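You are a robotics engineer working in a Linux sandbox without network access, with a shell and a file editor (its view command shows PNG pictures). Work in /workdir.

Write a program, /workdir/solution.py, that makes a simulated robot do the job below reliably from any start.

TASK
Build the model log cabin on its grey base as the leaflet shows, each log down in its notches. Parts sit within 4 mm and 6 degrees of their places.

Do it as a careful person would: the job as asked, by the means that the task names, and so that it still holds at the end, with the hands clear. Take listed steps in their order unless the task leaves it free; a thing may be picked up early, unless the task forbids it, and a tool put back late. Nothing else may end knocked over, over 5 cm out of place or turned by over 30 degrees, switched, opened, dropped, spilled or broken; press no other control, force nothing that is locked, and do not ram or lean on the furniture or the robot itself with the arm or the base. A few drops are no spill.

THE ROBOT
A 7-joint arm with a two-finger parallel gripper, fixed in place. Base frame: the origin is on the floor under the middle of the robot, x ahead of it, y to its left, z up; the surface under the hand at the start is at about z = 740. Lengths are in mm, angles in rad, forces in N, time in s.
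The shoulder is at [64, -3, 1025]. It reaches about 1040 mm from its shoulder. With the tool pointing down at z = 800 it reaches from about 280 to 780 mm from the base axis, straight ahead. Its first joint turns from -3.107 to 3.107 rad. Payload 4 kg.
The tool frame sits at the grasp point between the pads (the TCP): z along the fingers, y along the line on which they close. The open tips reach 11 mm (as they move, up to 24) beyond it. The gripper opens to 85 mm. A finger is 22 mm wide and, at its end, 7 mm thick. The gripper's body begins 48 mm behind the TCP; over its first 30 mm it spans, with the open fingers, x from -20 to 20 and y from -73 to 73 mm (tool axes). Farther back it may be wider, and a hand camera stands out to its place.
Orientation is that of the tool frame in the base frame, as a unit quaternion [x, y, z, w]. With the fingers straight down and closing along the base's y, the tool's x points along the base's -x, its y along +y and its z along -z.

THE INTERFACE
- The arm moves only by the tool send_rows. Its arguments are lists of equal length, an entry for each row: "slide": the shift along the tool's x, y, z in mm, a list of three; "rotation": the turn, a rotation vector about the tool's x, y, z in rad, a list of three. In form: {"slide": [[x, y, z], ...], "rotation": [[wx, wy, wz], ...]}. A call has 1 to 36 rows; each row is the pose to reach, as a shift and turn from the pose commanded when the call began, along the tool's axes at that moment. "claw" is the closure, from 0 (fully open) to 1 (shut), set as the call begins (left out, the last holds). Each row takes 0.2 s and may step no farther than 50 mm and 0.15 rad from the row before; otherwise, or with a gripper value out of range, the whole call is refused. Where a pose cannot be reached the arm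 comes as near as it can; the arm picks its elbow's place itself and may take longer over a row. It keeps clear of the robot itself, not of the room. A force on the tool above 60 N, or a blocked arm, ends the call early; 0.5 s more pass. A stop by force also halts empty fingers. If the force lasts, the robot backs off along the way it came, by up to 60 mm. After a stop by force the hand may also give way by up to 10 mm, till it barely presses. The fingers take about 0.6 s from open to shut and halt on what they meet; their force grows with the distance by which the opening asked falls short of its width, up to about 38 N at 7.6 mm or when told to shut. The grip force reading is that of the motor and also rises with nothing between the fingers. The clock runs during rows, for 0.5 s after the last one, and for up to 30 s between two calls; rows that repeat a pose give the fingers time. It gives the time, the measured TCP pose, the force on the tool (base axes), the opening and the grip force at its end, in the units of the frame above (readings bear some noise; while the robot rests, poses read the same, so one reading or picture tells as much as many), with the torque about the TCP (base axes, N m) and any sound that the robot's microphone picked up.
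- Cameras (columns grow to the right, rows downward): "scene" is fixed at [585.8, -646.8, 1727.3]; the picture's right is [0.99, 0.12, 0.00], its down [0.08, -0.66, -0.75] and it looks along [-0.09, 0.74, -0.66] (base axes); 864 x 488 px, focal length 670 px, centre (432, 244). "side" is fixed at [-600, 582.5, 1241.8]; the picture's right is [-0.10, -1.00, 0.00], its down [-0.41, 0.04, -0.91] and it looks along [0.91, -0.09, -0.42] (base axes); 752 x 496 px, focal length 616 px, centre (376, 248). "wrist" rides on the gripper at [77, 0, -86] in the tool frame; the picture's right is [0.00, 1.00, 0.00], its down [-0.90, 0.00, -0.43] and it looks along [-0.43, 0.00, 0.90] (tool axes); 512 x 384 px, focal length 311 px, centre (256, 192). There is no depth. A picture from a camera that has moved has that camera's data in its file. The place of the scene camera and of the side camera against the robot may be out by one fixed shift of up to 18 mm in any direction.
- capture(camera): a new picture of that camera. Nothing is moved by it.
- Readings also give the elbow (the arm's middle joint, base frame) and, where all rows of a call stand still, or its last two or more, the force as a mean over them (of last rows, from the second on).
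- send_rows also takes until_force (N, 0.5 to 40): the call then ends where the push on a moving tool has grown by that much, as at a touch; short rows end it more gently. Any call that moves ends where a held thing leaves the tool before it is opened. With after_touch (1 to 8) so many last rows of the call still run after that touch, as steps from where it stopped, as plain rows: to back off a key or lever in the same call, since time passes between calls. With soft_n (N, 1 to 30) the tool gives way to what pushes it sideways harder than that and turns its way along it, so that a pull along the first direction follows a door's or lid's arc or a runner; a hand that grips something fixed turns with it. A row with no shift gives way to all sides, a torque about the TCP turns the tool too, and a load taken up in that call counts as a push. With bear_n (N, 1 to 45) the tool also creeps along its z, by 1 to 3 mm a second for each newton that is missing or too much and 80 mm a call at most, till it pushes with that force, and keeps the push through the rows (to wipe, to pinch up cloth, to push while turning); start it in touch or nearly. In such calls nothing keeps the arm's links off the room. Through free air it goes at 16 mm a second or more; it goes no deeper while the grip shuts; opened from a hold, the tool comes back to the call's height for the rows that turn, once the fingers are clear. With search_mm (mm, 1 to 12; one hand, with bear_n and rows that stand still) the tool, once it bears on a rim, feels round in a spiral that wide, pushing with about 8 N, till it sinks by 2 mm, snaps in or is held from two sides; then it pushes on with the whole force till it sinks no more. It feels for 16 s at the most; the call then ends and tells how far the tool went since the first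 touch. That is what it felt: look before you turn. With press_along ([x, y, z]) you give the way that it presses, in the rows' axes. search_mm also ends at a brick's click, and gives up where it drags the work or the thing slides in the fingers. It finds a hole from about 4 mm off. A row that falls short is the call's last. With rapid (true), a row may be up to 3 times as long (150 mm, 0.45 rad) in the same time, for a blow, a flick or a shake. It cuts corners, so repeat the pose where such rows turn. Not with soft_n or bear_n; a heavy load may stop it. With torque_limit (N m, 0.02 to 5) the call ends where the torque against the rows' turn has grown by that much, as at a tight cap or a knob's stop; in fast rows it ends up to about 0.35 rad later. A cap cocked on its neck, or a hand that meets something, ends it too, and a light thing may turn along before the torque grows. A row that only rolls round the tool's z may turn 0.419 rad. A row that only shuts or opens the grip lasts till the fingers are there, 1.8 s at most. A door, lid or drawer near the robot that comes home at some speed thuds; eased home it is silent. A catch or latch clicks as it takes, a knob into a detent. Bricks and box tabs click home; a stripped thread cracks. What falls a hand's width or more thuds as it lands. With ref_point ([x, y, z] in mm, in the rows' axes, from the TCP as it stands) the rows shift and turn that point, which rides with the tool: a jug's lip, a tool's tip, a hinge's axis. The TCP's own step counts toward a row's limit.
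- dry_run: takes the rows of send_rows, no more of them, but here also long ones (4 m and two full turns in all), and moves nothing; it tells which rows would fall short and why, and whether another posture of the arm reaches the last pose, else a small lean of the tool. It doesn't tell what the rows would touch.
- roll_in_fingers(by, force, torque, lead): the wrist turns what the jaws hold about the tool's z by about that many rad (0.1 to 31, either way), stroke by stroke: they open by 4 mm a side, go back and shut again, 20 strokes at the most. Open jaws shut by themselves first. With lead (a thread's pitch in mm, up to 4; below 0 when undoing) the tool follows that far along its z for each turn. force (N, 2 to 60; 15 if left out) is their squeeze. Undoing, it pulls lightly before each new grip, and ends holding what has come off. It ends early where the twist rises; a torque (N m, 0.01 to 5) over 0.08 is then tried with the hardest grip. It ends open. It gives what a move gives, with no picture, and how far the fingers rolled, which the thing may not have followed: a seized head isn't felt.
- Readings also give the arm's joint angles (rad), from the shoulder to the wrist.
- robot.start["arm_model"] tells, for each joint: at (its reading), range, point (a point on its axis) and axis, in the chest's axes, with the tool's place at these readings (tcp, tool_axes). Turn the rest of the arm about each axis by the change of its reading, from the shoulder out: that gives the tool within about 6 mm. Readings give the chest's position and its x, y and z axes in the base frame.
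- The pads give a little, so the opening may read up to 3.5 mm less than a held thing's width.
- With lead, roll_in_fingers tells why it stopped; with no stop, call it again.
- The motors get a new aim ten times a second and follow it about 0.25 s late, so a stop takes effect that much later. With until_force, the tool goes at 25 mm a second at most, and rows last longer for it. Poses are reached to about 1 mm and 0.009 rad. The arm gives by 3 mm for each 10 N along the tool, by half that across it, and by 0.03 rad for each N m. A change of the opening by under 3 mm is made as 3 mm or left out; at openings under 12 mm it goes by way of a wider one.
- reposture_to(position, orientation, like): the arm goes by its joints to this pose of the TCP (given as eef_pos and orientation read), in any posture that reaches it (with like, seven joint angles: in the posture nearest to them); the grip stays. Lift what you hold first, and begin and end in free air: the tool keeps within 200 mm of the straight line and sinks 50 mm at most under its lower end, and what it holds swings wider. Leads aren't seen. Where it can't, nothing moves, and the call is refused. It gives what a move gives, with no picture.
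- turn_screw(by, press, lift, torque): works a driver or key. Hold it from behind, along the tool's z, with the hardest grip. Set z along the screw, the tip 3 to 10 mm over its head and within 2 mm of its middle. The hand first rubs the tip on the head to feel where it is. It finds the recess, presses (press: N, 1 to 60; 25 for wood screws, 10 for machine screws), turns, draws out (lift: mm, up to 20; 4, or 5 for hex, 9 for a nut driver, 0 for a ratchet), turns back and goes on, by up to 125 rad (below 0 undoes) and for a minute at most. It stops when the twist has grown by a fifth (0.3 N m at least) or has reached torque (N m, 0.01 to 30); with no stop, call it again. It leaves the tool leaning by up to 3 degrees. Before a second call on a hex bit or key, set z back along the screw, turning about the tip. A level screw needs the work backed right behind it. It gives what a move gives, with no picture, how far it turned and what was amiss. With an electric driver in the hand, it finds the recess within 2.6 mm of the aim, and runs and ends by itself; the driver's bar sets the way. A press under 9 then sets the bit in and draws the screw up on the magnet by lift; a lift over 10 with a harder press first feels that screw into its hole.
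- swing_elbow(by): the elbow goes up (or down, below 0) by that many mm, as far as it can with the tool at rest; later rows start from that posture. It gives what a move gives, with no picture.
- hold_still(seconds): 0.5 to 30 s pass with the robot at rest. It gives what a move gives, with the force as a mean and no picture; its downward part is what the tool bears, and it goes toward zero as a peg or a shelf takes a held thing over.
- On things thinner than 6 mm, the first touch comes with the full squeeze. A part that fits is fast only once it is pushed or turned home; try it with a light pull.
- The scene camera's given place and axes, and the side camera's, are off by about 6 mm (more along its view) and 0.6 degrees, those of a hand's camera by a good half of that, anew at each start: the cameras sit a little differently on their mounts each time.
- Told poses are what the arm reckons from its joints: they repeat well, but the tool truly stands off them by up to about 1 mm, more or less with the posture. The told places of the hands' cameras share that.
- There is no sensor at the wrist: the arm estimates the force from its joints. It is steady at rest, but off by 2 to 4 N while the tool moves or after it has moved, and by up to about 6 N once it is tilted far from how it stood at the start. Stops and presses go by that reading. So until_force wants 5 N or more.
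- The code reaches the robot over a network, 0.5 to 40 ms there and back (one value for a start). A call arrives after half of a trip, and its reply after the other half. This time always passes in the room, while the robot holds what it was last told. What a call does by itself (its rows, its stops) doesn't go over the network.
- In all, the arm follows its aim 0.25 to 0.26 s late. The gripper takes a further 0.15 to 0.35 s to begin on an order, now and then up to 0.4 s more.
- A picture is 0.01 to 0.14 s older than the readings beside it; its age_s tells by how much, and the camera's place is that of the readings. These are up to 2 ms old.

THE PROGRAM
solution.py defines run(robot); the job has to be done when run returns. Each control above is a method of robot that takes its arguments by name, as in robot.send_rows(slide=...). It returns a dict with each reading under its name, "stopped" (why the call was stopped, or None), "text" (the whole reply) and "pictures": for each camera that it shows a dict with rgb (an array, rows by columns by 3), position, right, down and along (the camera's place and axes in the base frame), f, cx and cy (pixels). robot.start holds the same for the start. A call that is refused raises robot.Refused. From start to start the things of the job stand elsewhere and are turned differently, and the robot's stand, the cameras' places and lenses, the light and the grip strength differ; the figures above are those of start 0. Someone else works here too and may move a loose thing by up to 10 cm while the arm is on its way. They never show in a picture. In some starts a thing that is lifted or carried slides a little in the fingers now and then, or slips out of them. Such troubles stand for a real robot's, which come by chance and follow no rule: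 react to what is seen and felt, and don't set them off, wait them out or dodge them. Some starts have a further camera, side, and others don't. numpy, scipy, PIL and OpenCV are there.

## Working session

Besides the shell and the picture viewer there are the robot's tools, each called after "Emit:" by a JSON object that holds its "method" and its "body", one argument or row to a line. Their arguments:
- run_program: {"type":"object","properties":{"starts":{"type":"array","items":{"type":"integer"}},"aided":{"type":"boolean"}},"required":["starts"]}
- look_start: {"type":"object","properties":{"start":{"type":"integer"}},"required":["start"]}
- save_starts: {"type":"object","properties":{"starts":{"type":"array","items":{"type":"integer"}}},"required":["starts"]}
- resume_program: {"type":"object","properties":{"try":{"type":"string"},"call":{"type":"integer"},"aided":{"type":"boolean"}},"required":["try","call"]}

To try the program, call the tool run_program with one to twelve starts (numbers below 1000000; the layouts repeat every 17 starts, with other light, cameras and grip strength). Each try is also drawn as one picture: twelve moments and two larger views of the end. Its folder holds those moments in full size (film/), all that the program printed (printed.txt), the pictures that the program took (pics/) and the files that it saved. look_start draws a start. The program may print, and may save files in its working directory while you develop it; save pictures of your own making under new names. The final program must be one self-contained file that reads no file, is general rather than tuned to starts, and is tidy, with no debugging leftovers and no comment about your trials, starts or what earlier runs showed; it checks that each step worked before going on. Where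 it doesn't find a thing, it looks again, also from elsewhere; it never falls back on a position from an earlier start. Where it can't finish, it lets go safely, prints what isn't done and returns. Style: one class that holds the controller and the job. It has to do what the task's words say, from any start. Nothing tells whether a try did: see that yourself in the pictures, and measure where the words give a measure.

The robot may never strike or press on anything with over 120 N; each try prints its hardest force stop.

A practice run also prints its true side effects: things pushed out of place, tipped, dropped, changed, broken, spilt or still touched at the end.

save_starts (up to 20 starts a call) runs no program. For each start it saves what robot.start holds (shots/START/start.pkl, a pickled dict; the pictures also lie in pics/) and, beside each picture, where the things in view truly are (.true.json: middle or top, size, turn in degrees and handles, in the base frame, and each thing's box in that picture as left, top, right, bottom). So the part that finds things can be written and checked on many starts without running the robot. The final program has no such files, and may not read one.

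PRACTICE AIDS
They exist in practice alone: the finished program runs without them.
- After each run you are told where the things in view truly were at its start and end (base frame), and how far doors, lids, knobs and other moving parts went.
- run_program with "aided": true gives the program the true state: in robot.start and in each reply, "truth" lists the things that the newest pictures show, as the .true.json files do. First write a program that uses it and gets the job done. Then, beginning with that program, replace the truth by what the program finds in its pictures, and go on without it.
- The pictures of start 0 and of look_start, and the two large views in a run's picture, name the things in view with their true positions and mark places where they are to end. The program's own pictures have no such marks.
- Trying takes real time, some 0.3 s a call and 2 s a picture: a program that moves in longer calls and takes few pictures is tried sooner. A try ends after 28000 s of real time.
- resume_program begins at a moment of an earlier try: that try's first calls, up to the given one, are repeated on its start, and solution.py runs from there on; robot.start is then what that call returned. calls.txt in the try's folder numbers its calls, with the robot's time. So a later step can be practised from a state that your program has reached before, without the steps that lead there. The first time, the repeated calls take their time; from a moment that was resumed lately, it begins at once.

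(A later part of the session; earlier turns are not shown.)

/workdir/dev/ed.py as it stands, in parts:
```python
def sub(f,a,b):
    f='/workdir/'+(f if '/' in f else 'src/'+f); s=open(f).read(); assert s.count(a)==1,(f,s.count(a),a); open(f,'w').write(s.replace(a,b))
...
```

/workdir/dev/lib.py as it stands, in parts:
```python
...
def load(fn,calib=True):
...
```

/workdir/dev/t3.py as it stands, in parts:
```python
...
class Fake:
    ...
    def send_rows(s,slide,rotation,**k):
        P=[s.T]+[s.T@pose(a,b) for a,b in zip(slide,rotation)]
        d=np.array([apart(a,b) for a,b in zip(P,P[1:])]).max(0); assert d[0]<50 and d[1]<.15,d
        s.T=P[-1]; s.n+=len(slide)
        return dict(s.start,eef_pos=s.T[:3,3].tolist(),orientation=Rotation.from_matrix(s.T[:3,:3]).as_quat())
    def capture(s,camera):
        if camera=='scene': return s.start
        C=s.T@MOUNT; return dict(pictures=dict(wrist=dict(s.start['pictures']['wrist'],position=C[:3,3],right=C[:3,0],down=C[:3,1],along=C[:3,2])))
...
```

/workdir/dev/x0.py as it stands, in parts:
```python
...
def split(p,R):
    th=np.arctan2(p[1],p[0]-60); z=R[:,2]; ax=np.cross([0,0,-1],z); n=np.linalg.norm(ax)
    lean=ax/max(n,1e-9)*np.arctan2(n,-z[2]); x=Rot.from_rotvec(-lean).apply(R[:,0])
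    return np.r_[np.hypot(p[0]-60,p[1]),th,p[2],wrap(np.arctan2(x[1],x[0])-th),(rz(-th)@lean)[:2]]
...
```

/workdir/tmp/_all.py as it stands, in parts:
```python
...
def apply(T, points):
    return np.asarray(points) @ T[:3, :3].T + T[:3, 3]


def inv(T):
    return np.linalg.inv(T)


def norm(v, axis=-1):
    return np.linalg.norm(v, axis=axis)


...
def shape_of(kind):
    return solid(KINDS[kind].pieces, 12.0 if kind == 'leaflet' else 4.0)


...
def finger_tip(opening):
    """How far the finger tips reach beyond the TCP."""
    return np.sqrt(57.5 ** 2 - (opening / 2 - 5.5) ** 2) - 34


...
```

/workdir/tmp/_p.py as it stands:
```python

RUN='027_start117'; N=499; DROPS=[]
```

View /workdir/tmp/o.png

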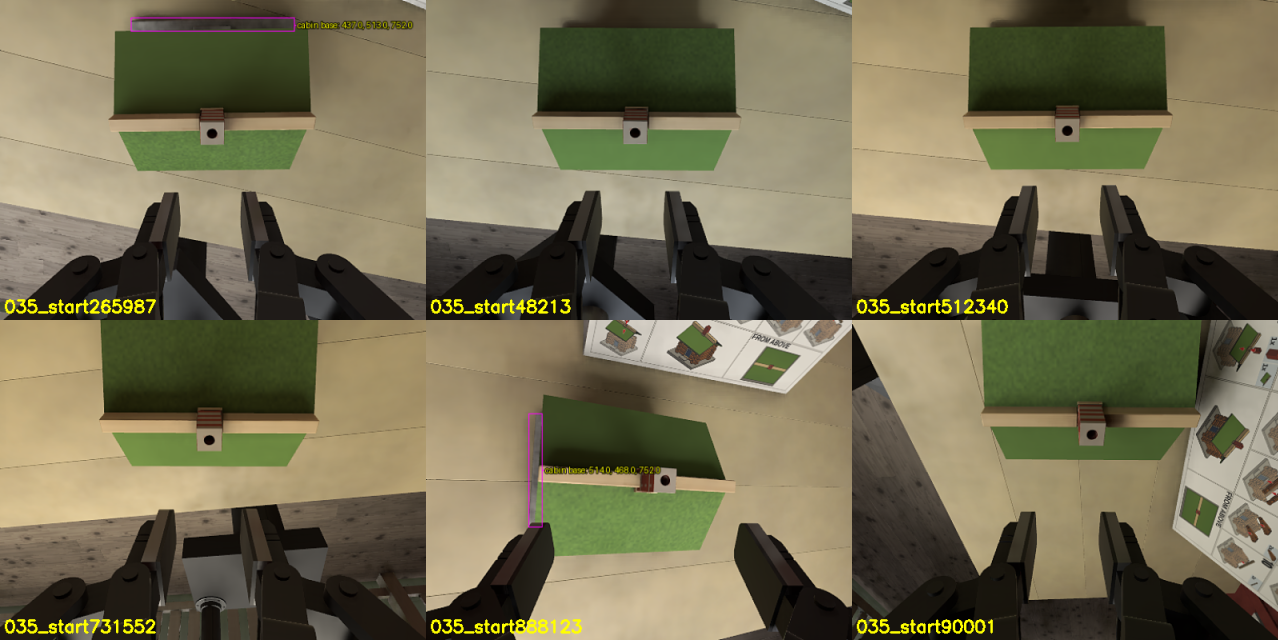

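View /workdir/tmp/e0.png

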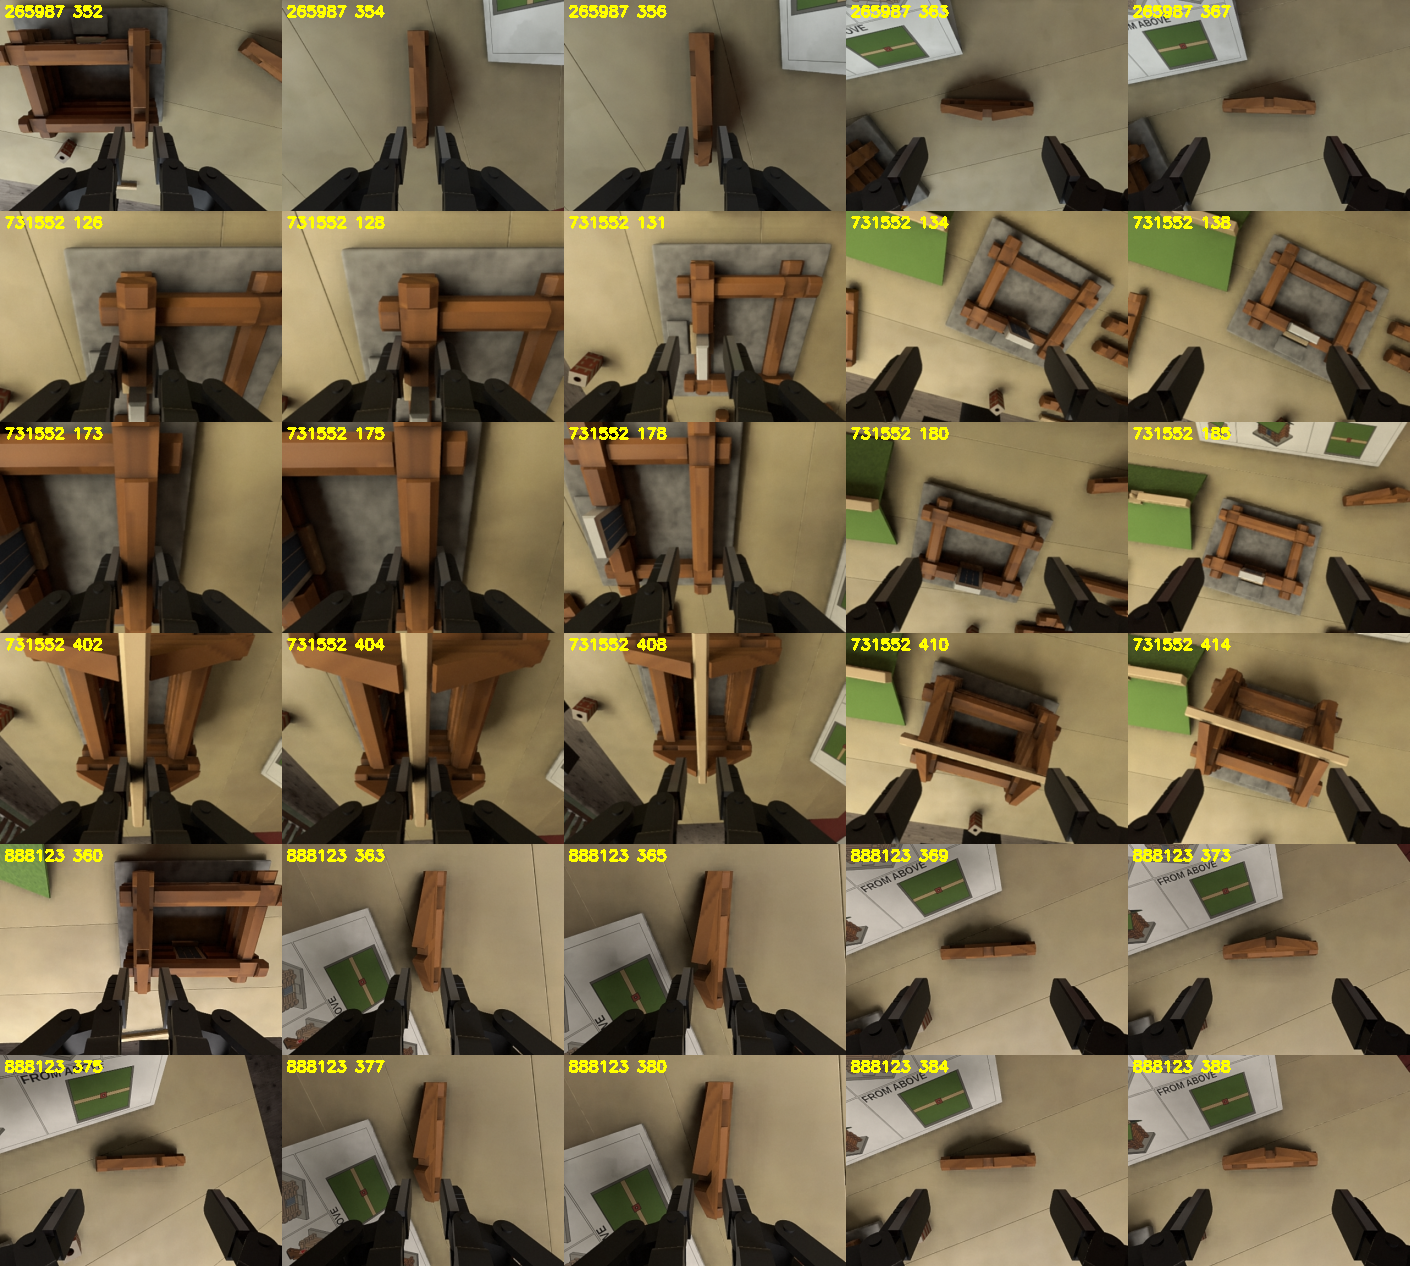

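```bash
cd /workdir && cat > dev/poses.py <<'E'
import glob,json,sys,numpy as np,cv2
n=lambda f:int(f.split('/')[-1][:3])
def tool(f):
    j=json.load(open(f)); C=np.eye(4); C[:3,0]=j['right'];C[:3,1]=j['down'];C[:3,2]=j['along'];C[:3,3]=j['position']
    R=np.array([[0,1,0],[-0.9026,0,-0.4305],[-0.4305,0,0.9026]]).T
    M=np.eye(4);M[:3,:3]=R;M[:3,3]=(77,0,-86)
    return C@np.linalg.inv(M)
r,lo,hi=sys.argv[1],int(sys.argv[2]),int(sys.argv[3]); ims=[]
for f in sorted(glob.glob(f'/workdir/runs/{r}/pics/*_wrist.json')):
    if lo<=n(f)<=hi:
        T=tool(f); print(n(f),np.round(T[:3,3],1),np.round(T[:3,2],3),np.round(T[:3,1],3))
        if len(sys.argv)<5 or str(n(f)) in sys.argv[4:]:
            a=cv2.resize(cv2.imread(f[:-4]+'png'),None,fx=.7,fy=.7,interpolation=cv2.INTER_AREA); cv2.putText(a,str(n(f)),(4,16),0,.5,(0,255,255),2); ims.append(a)
while len(ims)%4: ims.append(ims[0]*0)
cv2.imwrite('/workdir/tmp/o.png',np.vstack([np.hstack(ims[i:i+4]) for i in range(0,len(ims),4)]))
E
python dev/poses.py 035_start888123 360 430 363 365 377 380 392 395 407 409 410 411 413 414 415 416 417 418; awk '$1>=318 && $1<=385' runs/035_start888123/calls.txt | tr '\n' ';'; cat src/d_motion.py
```

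```text
360 [469.1 521.8 939.4] [ 0.005  0.021 -1.   ] [ 0.674 -0.738 -0.012]
363 [793.8 312.3 857.7] [ 0.311  0.154 -0.938] [-0.841 -0.415 -0.347]
365 [803.1 317.1 828.5] [ 0.311  0.155 -0.938] [-0.841 -0.416 -0.347]
369 [796.2 314.7 918.4] [ 0.364  0.155 -0.918] [ 0.391 -0.92  -0.   ]
371 [815.8 254.5 906.5] [ 0.262  0.476 -0.84 ] [ 0.366 -0.854 -0.37 ]
373 [753.5 296.7 905.4] [ 0.585  0.252 -0.771] [ 0.394 -0.919 -0.002]
375 [766.9 370.3 906.1] [ 0.523 -0.137 -0.841] [ 0.368 -0.854  0.367]
377 [794.5 311.6 860.1] [ 0.305  0.157 -0.939] [-0.845 -0.411 -0.343]
380 [803.9 316.4 829.7] [ 0.3    0.163 -0.94 ] [-0.843 -0.416 -0.341]
384 [795.4 313.2 918.2] [ 0.369  0.164 -0.915] [ 0.397 -0.918 -0.005]
386 [816.2 253.6 905.4] [ 0.259  0.478 -0.839] [ 0.366 -0.853 -0.373]
388 [753.4 294.9 904.4] [ 0.586  0.258 -0.769] [ 0.398 -0.918 -0.004]
390 [766.3 369.6 905.3] [ 0.527 -0.133 -0.839] [ 0.367 -0.855  0.366]
392 [794.2 311.  859.8] [ 0.302  0.159 -0.94 ] [-0.844 -0.415 -0.341]
394 [804.1 315.5 829.7] [ 0.302  0.159 -0.94 ] [-0.844 -0.415 -0.341]
399 [795.3 313.9 919.8] [ 0.366  0.161 -0.916] [ 0.392 -0.92  -0.005]
401 [815.4 253.9 907. ] [ 0.261  0.482 -0.837] [ 0.364 -0.852 -0.377]
403 [753.1 295.4 905. ] [ 0.585  0.254 -0.77 ] [ 0.394 -0.919 -0.004]
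405 [766.4 369.6 906.2] [ 0.522 -0.136 -0.842] [ 0.369 -0.854  0.367]
407 [794.8 312.2 859.5] [ 0.3    0.154 -0.941] [-0.846 -0.412 -0.338]
409 [804.3 316.1 829.4] [ 0.303  0.161 -0.939] [-0.841 -0.418 -0.343]
413 [816.4 321.8 828.5] [ 0.303  0.16  -0.94 ] [-0.842 -0.418 -0.342]
416 [564.8 420.9 905.6] [ 0.001  0.012 -1.   ] [ 0.674 -0.739 -0.008]
418 [564.1 421.4 884.4] [ 0.006  0.006 -1.   ] [ 0.674 -0.739  0.   ]
420 [564.3 421.1 875.7] [ 0.005  0.004 -1.   ] [ 0.674 -0.739  0.   ]
423 [564.3 420.7 946. ] [ 0.005  0.005 -1.   ] [ 0.68  -0.733  0.   ]
425 [262.7 343.5 836.2] [ 0.078 -0.056 -0.995] [ 0.584  0.812 -0.   ]
427 [267.2 343.1 803.4] [ 0.077 -0.058 -0.995] [ 0.598  0.802 -0.   ]
318 542.5 s send_rows;319 542.5 s capture;320 544.4 s send_rows;321 544.4 s capture;322 545.6 s send_rows;323 547.5 s send_rows;324 547.5 s capture;325 553.7 s send_rows;326 553.7 s capture;327 555.8 s send_rows;328 555.8 s capture;329 557.6 s send_rows;330 558.8 s send_rows;331 563.5 s send_rows;332 563.5 s capture;333 566.0 s send_rows;334 566.0 s capture;335 568.6 s send_rows;336 568.6 s capture;337 571.2 s send_rows;338 571.2 s capture;339 582.0 s send_rows;340 582.0 s capture;341 584.1 s send_rows;342 584.1 s capture;343 585.9 s send_rows;344 587.0 s send_rows;345 592.2 s send_rows;346 592.2 s capture;347 594.7 s send_rows;348 594.7 s capture;349 597.3 s send_rows;350 597.3 s capture;351 599.9 s send_rows;352 599.9 s capture;353 610.6 s send_rows;354 610.6 s capture;355 612.6 s send_rows;356 612.6 s capture;357 614.5 s send_rows;358 615.6 s send_rows;359 620.7 s send_rows;360 620.7 s capture;361 623.3 s send_rows;362 623.3 s capture;363 625.9 s send_rows;364 625.9 s capture;365 628.5 s send_rows;366 628.5 s capture;367 639.4 s send_rows;368 639.4 s capture;369 641.4 s send_rows;370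 641.4 s capture;371 643.7 s send_rows;372 645.0 s send_rows;373 646.1 s send_rows;374 646.1 s capture;375 653.6 s send_rows;376 653.6 s capture;377 655.8 s send_rows;378 655.8 s capture;379 657.8 s send_rows;380 657.8 s capture;381 659.2 s send_rows;382 661.1 s send_rows;383 661.1 s capture;384 666.9 s send_rows;385 666.9 s capture;

# ---------------------------------------------------------------- the job

class CabinBuilder:
    """Moves the arm, keeps track of the parts and builds the cabin."""

    def __init__(self, robot):
        self.robot, self.reading = robot, robot.start
        joints = np.array(robot.start['arm_model']['point'])
        self.shoulder = np.array(robot.start['chest position']) + (*joints[0, :2], joints[1, 2])
        self.lens, self.bias = np.eye(4), np.zeros(3)
        self.tint, self.outline, self.bearings, self.level = None, None, None, TABLE
        self.things, self.lost, self.phantoms, self.unseen, self.slots = [], [], [], 0, leaflet_slots()
        self.base, self.held, self.sought, self.shaken = None, None, None, False
        picture = robot.start['pictures']['wrist']
        self.mount = pose((0, 0, (inv(told_pose(picture)) @ self.tool() @ MOUNT)[2, 3]))
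        self.take_in(picture)
        self.aim, self.adrift = self.tool(), False

    # ------------------------------------------------------------ moving

    def tool(self):
        return pose(self.reading['eef_pos'] + self.bias, Rotation.from_quat(self.reading['orientation']).as_rotvec())

    def send(self, poses, opening=None, touching=False, **options):
        """Runs through the poses, keeping track of the commanded one. Returns why the arm stopped early, or None."""
        if opening is not None:
            options['claw'] = float(np.interp(opening, OPENINGS, CLAWS))
        for first in range(0, len(poses), 36):
            rows = poses[first:first + 36]
            steps = np.array([twist(inv(self.aim) @ T) for T in rows])
            self.reading = self.robot.send_rows(slide=steps[:, :3].tolist(), rotation=steps[:, 3:].tolist(), **options)
            if self.reading['stopped']:
                self.aim, self.adrift = self.tool(), True
                return self.reading['stopped']
            self.aim = rows[-1]
            if not touching:
                miss = twist(inv(self.aim) @ self.tool())
                self.adrift = self.adrift or norm(miss[:3]) > 3 or norm(miss[3:]) > 0.04
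                self.aim, self.adrift = self.aim @ untwist(miss * (1 if self.adrift else 0.15)), False
                if norm(miss[:3]) > 15 or norm(miss[3:]) > 0.15:
                    return 'out of reach'
        return None

    def feel(self, corners, step, force=8):
        """Goes slowly through the corners till the tool meets something."""
        return self.send(self.path(corners, step), touching=True, until_force=force)

    def fingers(self, opening):
        self.send([self.aim] * 2, opening, touching=True)

    def rise(self, height):
        return self.send(self.path([flat(0, 0, height) @ self.aim], 20))

    def polar(self, T):
        """Radius, bearing and height of a tool pose, with its turn and its lean against that bearing."""
        x, y = T[:2, 3] - self.shoulder[:2]
        local = turned(z=-np.arctan2(y, x))[:3, :3] @ T[:3, :3]
        lean = np.cross((0, 0, -1), local[:, 2])
        lean *= np.arctan2(norm(lean), -local[2, 2]) / max(norm(lean), 1e-9)
        return np.r_[np.hypot(x, y), np.arctan2(y, x), T[2, 3], yaw_of(turned(*-lean)[:3, :3] @ local), lean[:2]]

    def cartesian(self, polar):
        radius, bearing, height, turn, *lean = polar
        return flat(*self.shoulder[:2], height, bearing) @ pose((radius, 0, 0), (*lean, 0)) @ turned(z=turn) @ DOWN

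    def bearing(self, point):
        return np.arctan2(*(point[:2] - self.shoulder[:2])[::-1])

    def on_table(self, radius, bearing):
        return np.r_[self.shoulder[:2], self.level] + radius * heading(bearing)

    def posture(self, T):
        """How the arm takes tool poses with its elbow up: the wrist's distance and angles, and the elbow's place."""
        wrist = T[..., :3, 3] - HAND * T[..., :3, 2] - self.shoulder
        span = norm(wrist)[..., None]
        out = wrist / span
        up = (0, 0, 1) - out * out[..., 2:]
        cosine = np.clip((span ** 2 + FOREARM ** 2 - UPPER_ARM ** 2) / (2 * span * FOREARM), -1, 1)
        forearm = out * cosine - up / norm(up)[..., None] * np.sqrt(1 - cosine ** 2)
        x, y, z = np.moveaxis((forearm[..., None] * T[..., :3, :3]).sum(-2), -1, 0)
        elbow = wrist - FOREARM * forearm
        return Record(span=span[..., 0], bend=np.arccos(np.clip(z, -1, 1)), roll=np.abs(np.arctan2(y, x)),
                      backward=(np.cross(forearm, np.cross(up, out)) * T[..., :3, 2]).sum(-1),
                      ahead=(elbow * out)[..., :2].sum(-1) / norm(out[..., :2]),
                      height=elbow[..., 2] + self.shoulder[2])

    def strain(self, T):
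        """What tool poses cost the arm; infinite where it can't take them."""
        arm = self.posture(T)
        cost = (0.1 * arm.roll + ramp(arm.roll, 2.2, 2.7) + 0.5 * ramp(arm.span, SPAN - 20, SPAN)
                + ramp(-arm.bend, -0.5, -0.25) + ramp(arm.backward, -0.1, 0.2))
        fine = (arm.span < SPAN) & (arm.span > 300) & (arm.bend > 0.25) & (arm.bend < 1.95)
        return np.where(fine & (arm.roll < 2.7) & (arm.ahead > 60), cost, np.inf)

    def contorted(self):
        """Whether the arm is bent over backward at the shoulder or the wrist, turned over or wound up."""
        joints = self.reading['joint angles']
        return (min(joints[1], joints[5]) < 0 or max(abs(joints[2]), abs(joints[4]) - 2) > 1.3
                or abs(self.polar(self.aim)[3] - joints[6]) > PI + abs(joints[4]) / 2)

    def straighten(self):
        """Takes the open hand up high, and a contorted arm into its plain posture."""
        self.send(self.path([flat(0, 0, max(0, TABLE + 320 - self.aim[2, 3])) @ self.aim]), 85)
        bearing = self.polar(self.aim)[1]
        for radius, height in itertools.product((420, 480, 360), (330, 400)):
            if self.contorted():
                T = self.cartesian((radius, bearing, TABLE + height, 0, 0, 0))
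                with suppress(self.robot.Refused):
                    self.reading = self.robot.reposture_to(
                        position=T[:3, 3].tolist(), orientation=Rotation.from_matrix(T[:3, :3]).as_quat().tolist(),
                        like=[bearing, 0.3, 0, 1.5, 0, 1.4, 0])
                    self.aim, self.adrift = self.tool(), False

    def raise_elbow(self):
        """Takes back the elbow's drift to the side."""
        sunk = self.posture(self.aim).height - self.reading['elbow'][2]
        if sunk > 20:
            self.reading = self.robot.swing_elbow(by=float(sunk))

    def within_reach(self, T):
        """The tool pose, moved toward or away from the shoulder if it lies too far or too near."""
        wrist = T[:3, 3] - HAND * T[:3, 2] - self.shoulder
        limits = np.sqrt(np.maximum(np.square((290, SPAN + 2)) - wrist[2] ** 2, 0))
        return flat(*(wrist[:2] * (np.clip(1, *limits / norm(wrist[:2])) - 1)), 0) @ T

    def path(self, corners, step=40.0, pause=True):
        """Rows from the present aim through the corners, on arcs round the robot."""
        rows = [self.aim]
        for corner in corners:
            start = self.polar(rows[-1])
            change = self.polar(corner) - start
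            length = norm(change[:3] * (1, start[0] + max(change[0], 0), 1))
            angle = abs(change[1] + change[3]) + norm(change[4:]) + 0.6 * abs(change[1])
            shares = np.linspace(0, 1, int(max(length / step, angle / 0.13)) + 2)[1:]
            rows += [self.within_reach(self.cartesian(start + change * share)) for share in shares]
            rows += rows[-1:] * pause
        return rows[1:]

    def others(self, *parts):
        """All known things but these and the one in the hand."""
        parts += (self.held.part,) if self.held else ()
        return [x for x in self.things if all(x is not part for part in parts)]

    def bodies(self, T, opening=0):
        """The hand at a tool pose and what it holds, as solids with their poses."""
        hand = [(hand_shape(round(max(opening, self.reading['opening']))), T)]
        return hand + [(self.held.part.shape, T @ self.held.seat)] if self.held else hand

    def height(self, T):
        """How far the hand and what it holds are above the table."""
        return min(lowest(*body) for body in self.bodies(T)) - self.level

    def clearance(self, T, most, opening=0):
        """The least distance of the hand and what it holds from all things; the leaflet gets a wider berth."""
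        things = self.others()
        sheet = [x for x in things if x.kind == 'leaflet']
        for body in self.bodies(T, opening):
            most = min(gap(*body, things, most), gap(*body, sheet, most + 12) - 12)
        return most

    def lowered(self, rows):
        """The rows, each as low as the things below allow."""
        drops = np.zeros(len(rows))
        for i, T in enumerate(rows):
            while self.height(T) - drops[i] >= 45 and self.clearance(flat(0, 0, -drops[i] - 10) @ T, 18) >= 17:
                drops[i] += 10
        return [flat(0, 0, -drop) @ T for drop, T in zip(minimum_filter1d(drops, 3), rows)]

    def travel(self, end, opening=None):
        """Goes to a pose over and round all known things; a part is carried low. Returns why it stopped, or None."""
        if not self.held:
            self.raise_elbow()
            if self.contorted():
                self.straighten()
        most, best = -np.inf, None
        ways = itertools.product((35, 50, 65, 85, 110, 140, 180, 230), (0, 70, 140, 220))
        least = 0 if self.held and not self.unseen else 75
        if self.shaken:
            least = max(x.T[2, 3] for x in self.cabin()) - self.level + 75
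        for height, inward in sorted(ways, key=lambda way: way[0] + way[1] / 5):
            corners = [flat(0, 0, max(0, max(height, least) - self.height(T))) @ T for T in (self.aim, end)]
            if inward:
                limit = max(max(self.polar(T)[0] for T in corners) - inward, 400)
                corners[1:1] = [self.cartesian(np.minimum(self.polar(T), (limit, *[np.inf] * 5))) for T in corners]
            rows = self.path(corners, 25, False)[len(self.path(corners[:1], 25, False)) - 1:]
            room = 18.0
            for T in rows[1:]:
                room = min(self.clearance(T, room, opening or 0), self.height(T))
                if room < min(most, 15):
                    break
            if room > most + 1:
                most, best = room, (corners, rows)
            if room >= 15:
                break
        corners, rows = best
        if not self.held:
            if opening and self.clearance(self.aim, 5, opening) < 5:
                self.send(self.path(corners[:1]))
            return self.send(self.path(corners + [end]), opening)
        rows = rows if least else self.lowered(rows)
        return self.send(self.path([rows[0], *rows, rows[-1], end, end], 30, False))
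```

View /workdir/tmp/o.png

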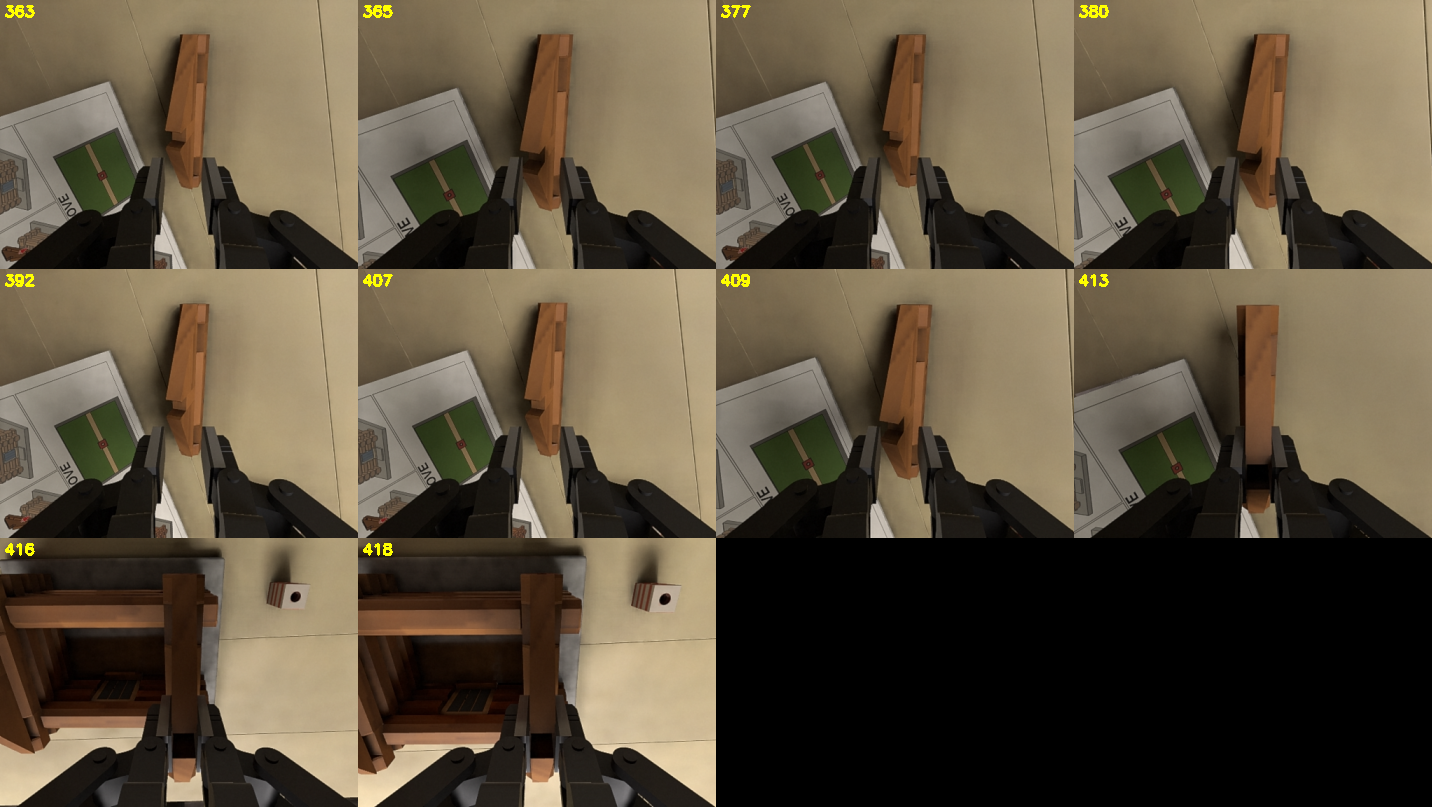

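```bash
cd /workdir && cat > solution.py <<'E'
import numpy as np
def run(robot):
    def show(tag, r):
        print(tag, np.round(r['eef_pos'], 1), np.round(r['ft_force'], 1), r['stopped'], np.round(r['joint angles'], 2), r['opening'])
    show('start', robot.start)
    z = [9.5, 19, 28.5, 38, 38]
    r = robot.send_rows(slide=[[0, 0, k] for k in z], rotation=[[0, 0, 0]] * 5, until_force=8)
    show('down', r); print(r['text'][:600])
    robot.capture(camera='wrist')
    p0 = np.array(robot.start['eef_pos']); d = np.linalg.norm(np.array(r['eef_pos']) - p0); print('went', d)
    r = robot.send_rows(slide=[[0, 0, -d / 2], [0, 0, -d], [0, 0, -d]], rotation=[[0, 0, 0]] * 3)
    show('back', r)
    for k in range(9):
        r = robot.send_rows(slide=[[0, 0, 2.1], [0, 0, 4.2]], rotation=[[0, 0, 0]] * 2)
        show(k, r)
        if k in (6, 8):
            robot.capture(camera='wrist')
E
```

```text
(no output)
```

Emit:
{"method": "resume_program", "body": {
  "try": "035_start888123",
  "call": 328
}}

```text
start 888123: the program ran to its end; ended at 568 s after 14 calls; force stops 0; side effects: lc gable1 is still touched; picture: runs/036_start888123/film.png
truly, at the start (base frame, mm): cabin base middle [514.0, 468.0, 752.0], turned -47.0 degrees; cabin door middle [356.0, 328.0, 767.0], turned -40.0 degrees; cross log middle [297.0, 476.0, 751.0], turned 48.0 degrees; cross log middle [222.0, 488.0, 751.0], turned 52.0 degrees; long log middle [511.0, 152.0, 751.0], turned -46.0 degrees; short log middle [653.0, -11.0, 751.0], turned -120.0 degrees; short log middle [769.0, -41.0, 751.0], turned 56.0 degrees; cross log middle [47.0, 738.0, 751.0], turned -147.0 degrees; cross log middle [234.0, 634.0, 751.0], turned 47.0 degrees; long log middle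 [565.0, 167.0, 751.0], turned -39.0 degrees; short log middle [807.0, 32.0, 751.0], turned -40.0 degrees; short log middle [882.0, 133.0, 751.0], turned 28.0 degrees; cross log middle [192.0, 664.0, 751.0], turned 46.0 degrees; cross log middle [118.0, 658.0, 751.0], turned 45.0 degrees; long log middle [603.0, 209.0, 751.0], turned -44.0 degrees; long log middle [647.0, 229.0, 751.0], turned -46.0 degrees
truly, at the end (base frame, mm): cabin base middle [514.0, 468.0, 752.0], turned -47.0 degrees; cabin door middle [483.0, 440.0, 781.0], turned 133.0 degrees; cross log middle [471.0, 524.0, 765.0], turned 43.0 degrees; cross log middle [566.0, 421.0, 765.0], turned 43.0 degrees; long log middle [553.0, 505.0, 798.0], turned 132.0 degrees; short log middle [443.0, 483.0, 776.0], turned 133.0 degrees; short log middle [523.0, 395.0, 798.0], turned -47.0 degrees; cross log middle [565.0, 421.0, 809.0], turned -137.0 degrees; cross log middle [471.0, 524.0, 787.0], turned 43.0 degrees; long log middle [554.0, 505.0, 776.0], turned -48.0 degrees; short log middle [443.0, 483.0, 798.0], turned 133.0 degrees; short log middle [524.0, 396.0, 776.0], turned -47.0 degrees; cross log middle [565.0, 421.0, 787.0], turned 43.0 degrees; cross log middle [471.0, 524.0, 809.0], turned 43.0 degrees; long log middle [482.0, 440.0, 820.0], turned 133.0 degrees; long log middle [553.0, 505.0, 820.0], turned 133.0 degrees
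start [803.9 316.4 828.5] [-1.6  0.   0.3] None [ 0.37  1.2  -0.1   0.56  0.08  1.03 -1.53] 22.4
down [814.9 322.4 817.9] [ 0.  -0.3  0.4] stopped in row 4: the force on the tool changed by as much as was asked; the commanded pose now lies on the row's line, as far along as the tool got [ 0.37  1.24 -0.09  0.51  0.07  1.02 -1.52] 22.4
t: 557.6
eef_pos: [814.9, 322.4, 817.9]
orientation: [0.834, -0.519, 0.099, -0.159]
ft_force: [0.0, -0.3, 0.4]
ft_torque: [-0.09, -0.05, 0.15]
opening: 22.4
gripper_force: 0.4
joint angles: [0.374, 1.244, -0.091, 0.506, 0.07, 1.019, -1.525]
elbow: [433.0, 140.0, 1159.9]
joints allow a turn about the tool's z of: [1.571, -4.712]
chest position: [-0.1, -0.1, 1024.7]
chest axes: [[1.0, 0.0, 0.0], [0.0, 1.0, 0.0], [0.0, 0.0, 1.0]]
stopped in row 4: the force on the tool changed by as much as was asked; the commanded pose now lies on the row's line, as far along as the tool got
went 16.412190591142927
back [810.1 319.2 832.5] [-0.9  0.5 -2.3] None [ 0.37  1.21 -0.09  0.54  0.07  1.02 -1.52] 22.4
0 [810.8 320.2 828.4] [-1.6 -0.2 -3.1] None [ 0.37  1.22 -0.09  0.54  0.07  1.02 -1.52] 22.4
1 [812.  321.2 824.3] [-0.8  0.2 -2.2] None [ 0.37  1.23 -0.09  0.52  0.07  1.02 -1.52] 22.4
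2 [813.5 321.9 820.8] [-0.5  0.9 -1.4] None [ 0.37  1.24 -0.09  0.51  0.07  1.02 -1.52] 22.4
3 [814.5 322.3 816.6] [-0.3  0.4 -0.1] None [ 0.37  1.25 -0.09  0.5   0.07  1.02 -1.52] 22.4
4 [817.3 322.9 813.1] [-2.1  0.4 -0.5] None [ 0.38  1.26 -0.09  0.48  0.07  1.03 -1.52] 22.4
5 [818.1 323.7 809.2] [-0.7  0.4 -0.2] None [ 0.38  1.27 -0.09  0.48  0.07  1.02 -1.52] 22.4
6 [819.3 324.7 804.4] [0. 1. 0.] None [ 0.38  1.28 -0.09  0.46  0.06  1.03 -1.52] 22.4
7 [820.2 325.3 801.4] [0.4 1.3 1.6] None [ 0.38  1.29 -0.09  0.45  0.06  1.03 -1.52] 22.4
8 [822.  325.9 796.4] [-0.2  0.   0.2] None [ 0.38  1.31 -0.09  0.43  0.06  1.03 -1.52] 21.6
```

```bash
cd /workdir && cp tmp/final_v1.py solution.py && ls runs/036_start888123/pics; python dev/poses.py 036_start888123 0 999; cat src/f_plan.py
```

```text
366_wrist.json
366_wrist.png
368_wrist.json
368_wrist.png
377_wrist.json
377_wrist.png
380_wrist.json
380_wrist.png
366 [803.3 317.3 828.4] [ 0.311  0.155 -0.938] [-0.841 -0.415 -0.347]
368 [814.3 323.1 818. ] [ 0.328  0.163 -0.931] [-0.834 -0.412 -0.366]
377 [818.5 325.2 804.5] [ 0.326  0.162 -0.931] [-0.835 -0.413 -0.364]
380 [821.1 326.2 796.2] [ 0.325  0.161 -0.932] [-0.835 -0.413 -0.363]

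    # ------------------------------------------------------------ planning

    def room(self, tool, width, things):
        """How widely the fingers may open round a part at a tool pose, and what tight quarters cost there."""
        for spare in (10, 7, 5):
            hand = hand_shape(width + spare)
            free = lowest(hand, tool) - self.level + 2.5
            free = 8.0 if free > 3 else free
            for back in (0, 25, 50):
                free = gap(hand, tool @ pose((0, 0, -back)), things, free) if free > -1.5 else free
            if free > 1.5:
                break
        return width + spare, 0.15 * (10 - spare) + np.interp(free, (-1.5, 0.5, 1.5, 4), (8, 3, 0.8, 0), left=np.inf)

    def ways_down(self, kind, goal):
        """The poses in which a part may be let go at a goal, with their costs."""
        sort = KINDS[kind]
        rolls = both_ways(*np.arange(0, sort.slack + 0.01, 0.04))
        return (np.array([flat(0, 0, 11 * abs(roll)) @ goal @ turned(roll) @ A for roll in rolls for A in sort.alike]),
                np.repeat(10 * np.abs(rolls), len(sort.alike)))

    def way_costs(self, kind, ways, held):
        """What each way down (columns) costs with each grip (rows). The chimney's peg is best seen across the ridge."""
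        tools = ways[0] @ held[:, None]
        above = flat(0, 0, KINDS[kind].lead + 4) @ tools
        wrists = tools[..., 2, 3] - HAND * tools[..., 2, 2] - self.level
        flatness = np.where((wrists > 105) & (tools[..., 2, 2] < 0.1), 3 * ramp(tools[..., 2, 2], -0.65, -0.3), np.inf)
        lengthwise = 0.3 * (kind == 'chimney') * np.abs(tools[..., :3, 0] @ ways[0][0, :3, 0])
        return ways[1] + np.maximum(self.strain(tools), self.strain(above)) + flatness + lengthwise

    def set_down(self, part, held, width, goal):
        """The best way to let a part go at a goal with a given grip, or None."""
        ways, best, limit = self.ways_down(part.kind, goal), None, np.inf
        costs = self.way_costs(part.kind, ways, held[None])[0]
        for i in np.argsort(costs):
            if not costs[i] < limit:
                break
            cost = costs[i] + self.room(ways[0][i] @ held, width, self.others(part))[1]
            if cost < limit:
                best, limit = Record(cost=cost, against=inv(goal) @ ways[0][i]), cost
        return best

    def choose_grip(self, parts, goal, limit=np.inf):
        """The best grip that takes one of the parts and sets it down at a goal, or else on the table; or None."""
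        best = None
        for part in parts:
            table, alike = grips(part.kind), KINDS[part.kind].alike
            tools = part.T @ alike[:, None] @ table.take
            first = table.cost + self.strain(tools) + too_flat(tools)
            if goal is None:
                total = first + table.aside
            else:
                total = first + self.way_costs(part.kind, self.ways_down(part.kind, goal), table.held).min(1)
            for turn, i in zip(*np.unravel_index(np.argsort(total, axis=None)[:1000], total.shape)):
                if not total[turn, i] < limit - 0.1:
                    break
                width = int(table.width[i])
                opening, cost = self.room(tools[turn, i], width, self.others(part))
                if total[turn, i] + cost < limit:
                    down = (Record(cost=table.aside[i]) if goal is None
                            else self.set_down(part, table.held[i], width, goal))
                    if down and first[turn, i] + cost + down.cost < limit:
                        limit = first[turn, i] + cost + down.cost
                        best = Record(part=part, cost=limit, width=width, opening=opening,
                                      take=alike[turn] @ table.take[i], held=alike[turn] @ table.held[i])
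            limit -= 0.4 * bool(best and best.part is part)
        return best

    def free_spots(self):
        """Yields where near the hand the held part may be left: as upright as may be, clear and in easy reach."""
        part, held, others = self.held.part, inv(self.held.seat), self.others()
        lying = lay_down(part.kind, held, self.held.width)[0]
        rim = np.linspace(self.outline, np.roll(self.outline, 1, 0), 60).reshape(-1, 2)
        taken = cKDTree(np.vstack([rim] + [apply(x.T, x.shape.wire)[:, :2] for x in others]))
        spots = [self.on_table(radius, bearing) for radius in range(420, 681, 26)
                 for bearing in np.arange(self.bearings[0] - 0.2, self.bearings[1] + 0.2, 0.05)]
        poses = np.array([flat(*spot, yaw) @ lying for spot in spots if self.inside(spot) > 40
                          for yaw in np.arange(0, 2 * PI, PI / 6)])
        points = part.shape.wire[::1 + len(part.shape.wire) // 30]
        clear = taken.query(points @ poses[:, :2, :3].swapaxes(1, 2) + poses[:, None, :2, 3])[0].min(1)
        costs = (self.strain(poses @ held) + 5 * ramp(-clear, -50, -10) + norm(poses[:, :2, 3] - self.aim[:2, 3]) / 300
                 + np.abs(norm(poses[:, :2, 3] - self.shoulder[:2]) - 540) / 200)
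        for T in poses[np.argsort(costs)[:min(500, np.isfinite(costs).sum())]]:
            opening, tight = self.room(T @ held, self.held.width, others)
            if gap(part.shape, T, others) > 10 and np.isfinite(tight) and self.clearance(T @ held, 8) > 7:
                yield T, opening

    def free_spot(self, slot):
        """A pose and an opening to leave the held part with; if it is next, so that it can go on from there."""
        part, spots = self.held.part, list(itertools.islice(self.free_spots(), 0, 120, 5))
        if not spots:
            raise RuntimeError(f'there is no free spot for the {part.kind}')
        onward = (spot for spot in spots if part.kind == slot.kind
                  and self.choose_move([thing(part.kind, spot[0])], slot)[1])
        return next(onward, spots[0])

    def stroke(self, part, angle, length):
        """How the finger tips can slide a part along a heading: the tool's poses and the opening, or None."""
        way, bearing, corners = heading(angle), self.bearing(part.T[:3, 3]), apply(part.T, part.shape.corners)
        opening = int(np.clip(np.ptp(corners @ heading(angle + PI / 2)) - 40, 0, 30))
        hand, others = hand_shape(opening), self.others(part)
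        heights = sorted({max(corners[:, 2].max() - bite, self.level + 3) for bite in (99, 13, 4)})
        for height, lean, flip in itertools.product(heights, (0, 0.3, 0.45, 0.6, 0.7, 0.78, 0.85), (0, PI)):
            tools = [flat(*(part.T[:3, 3] + way * stretch), bearing) @ turned(y=min(stretch / 450 - lean, 0))
                     @ turned(z=angle - bearing + flip) @ DOWN for stretch in np.linspace(0, length, 9)]
            tools = np.array([flat(0, 0, height - lowest(hand, T)) @ T for T in tools])
            while gap(hand, tools[0], [part]) < 2 or (tools[0, :3, 3] - part.T[:3, 3]) @ way > -15:
                tools = flat(*(-2 * way)) @ tools
            if (np.isfinite(self.strain(np.array([flat(0, 0, 20) @ tools[0], *tools]))).all()
                    and all(gap(hand, T, others) > 2 for T in tools)):
                return list(tools), opening
        return None

    def plan_shove(self, part):
        """The stroke that slides a part to where it is grasped best, or None."""
        others, start, best, limit = self.others(part), part.T, None, 14
        tight = min(gap(part.shape, start, others), 4) - 1
        angles = [self.bearing(start[:3, 3]) + PI + off for off in both_ways(0, 0.3, 0.6)]
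        angles += [yaw_of(start) + k * PI / 2 for k in range(4)]
        for length, angle in itertools.product((60, 90, 120, 170), angles):
            track = [flat(*(heading(angle) * s)) @ start for s in range(0, length + 1, 10)]
            if (min(map(self.inside, apply(track[-1], part.shape.corners))) > 5
                    and all(gap(part.shape, T, others) > tight for T in track)):
                part.T = track[-1]
                grip, part.T = self.choose_grip([part], None, limit - length / 70), start
                stroke = grip and self.stroke(part, angle, length)
                if stroke:
                    best, limit = stroke, grip.cost + length / 70
        return best
```

View /workdir/tmp/o.png

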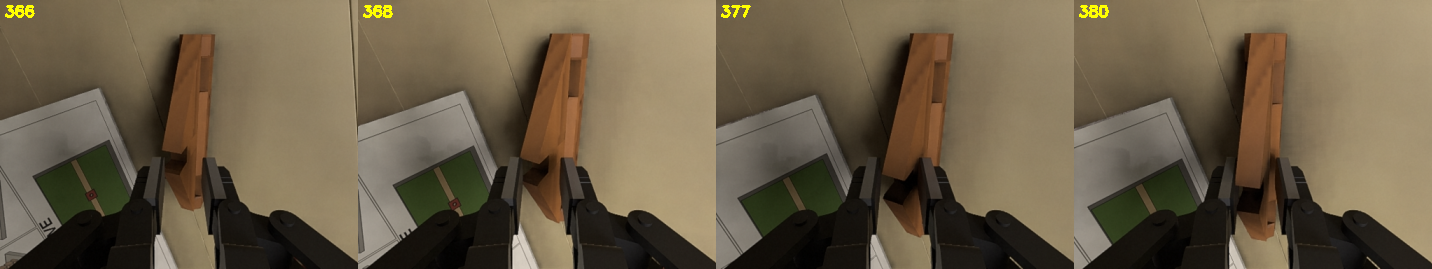

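```bash
cd /workdir/dev && cat ed.py && cat ../res.sh ../build.sh && python - <<'E'
from ed import sub
sub('b_parts', '''@lru_cache(maxsize=None)
def grips(kind):
    """Ways to hold a part: the tool's pose in its frame while taking it and once held, and their costs."""''',
'''def breadth(kind, take, width):
    """The least opening at which the fingers pass a part on their way to a pose in its frame."""
    x, y, z = apply(inv(take), shape_of(kind).wire).T
    passed = (np.abs(x) < 11) & (np.abs(y) < width / 2 + 12) & (z < finger_tip(width) - 3)
    return round(2 * np.abs(y[passed]).max(initial=width / 2))


@lru_cache(maxsize=None)
def grips(kind):
    """Ways to hold a part: the tool's pose in its frame while taking it and once held, and their costs."""''')
E
```

```text
def sub(f,a,b):
    f='/workdir/'+(f if '/' in f else 'src/'+f); s=open(f).read(); assert s.count(a)==1,(f,s.count(a),a); open(f,'w').write(s.replace(a,b))
def between(f,a,z,b):
    f='/workdir/'+(f if '/' in f else 'src/'+f); s=open(f).read(); assert s.count(a)==1,(f,s.count(a),a); i=s.index(a); j=s.index(z,i+1) if z else len(s); open(f,'w').write(s[:i]+b+s[j:])
#!/bin/bash
# res.sh RUN N DROPS
printf "\nRUN='$1'; N=$2; DROPS=${3:-[]}\n" > /workdir/tmp/_p.py; /workdir/build.sh dev/dbg.py tmp/_p.py dev/res.py
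#!/bin/bash
cd /workdir
if [ -n "$1" ]; then cat src/[a-y]_*.py "$@" > solution.py; else cat src/[a-z]_*.py | grep -v 'self\.note(' > solution.py; fi
python -m py_compile solution.py && wc -l solution.pyTraceback (most recent call last):
  File "<stdin>", line 2, in <module>
  File "/workdir/dev/ed.py", line 2, in sub
    f='/workdir/'+(f if '/' in f else 'src/'+f); s=open(f).read(); assert s.count(a)==1,(f,s.count(a),a); open(f,'w').write(s.replace(a,b))
                                                   ~~~~^^^
FileNotFoundError: [Errno 2] No such file or directory: '/workdir/src/b_parts'
```

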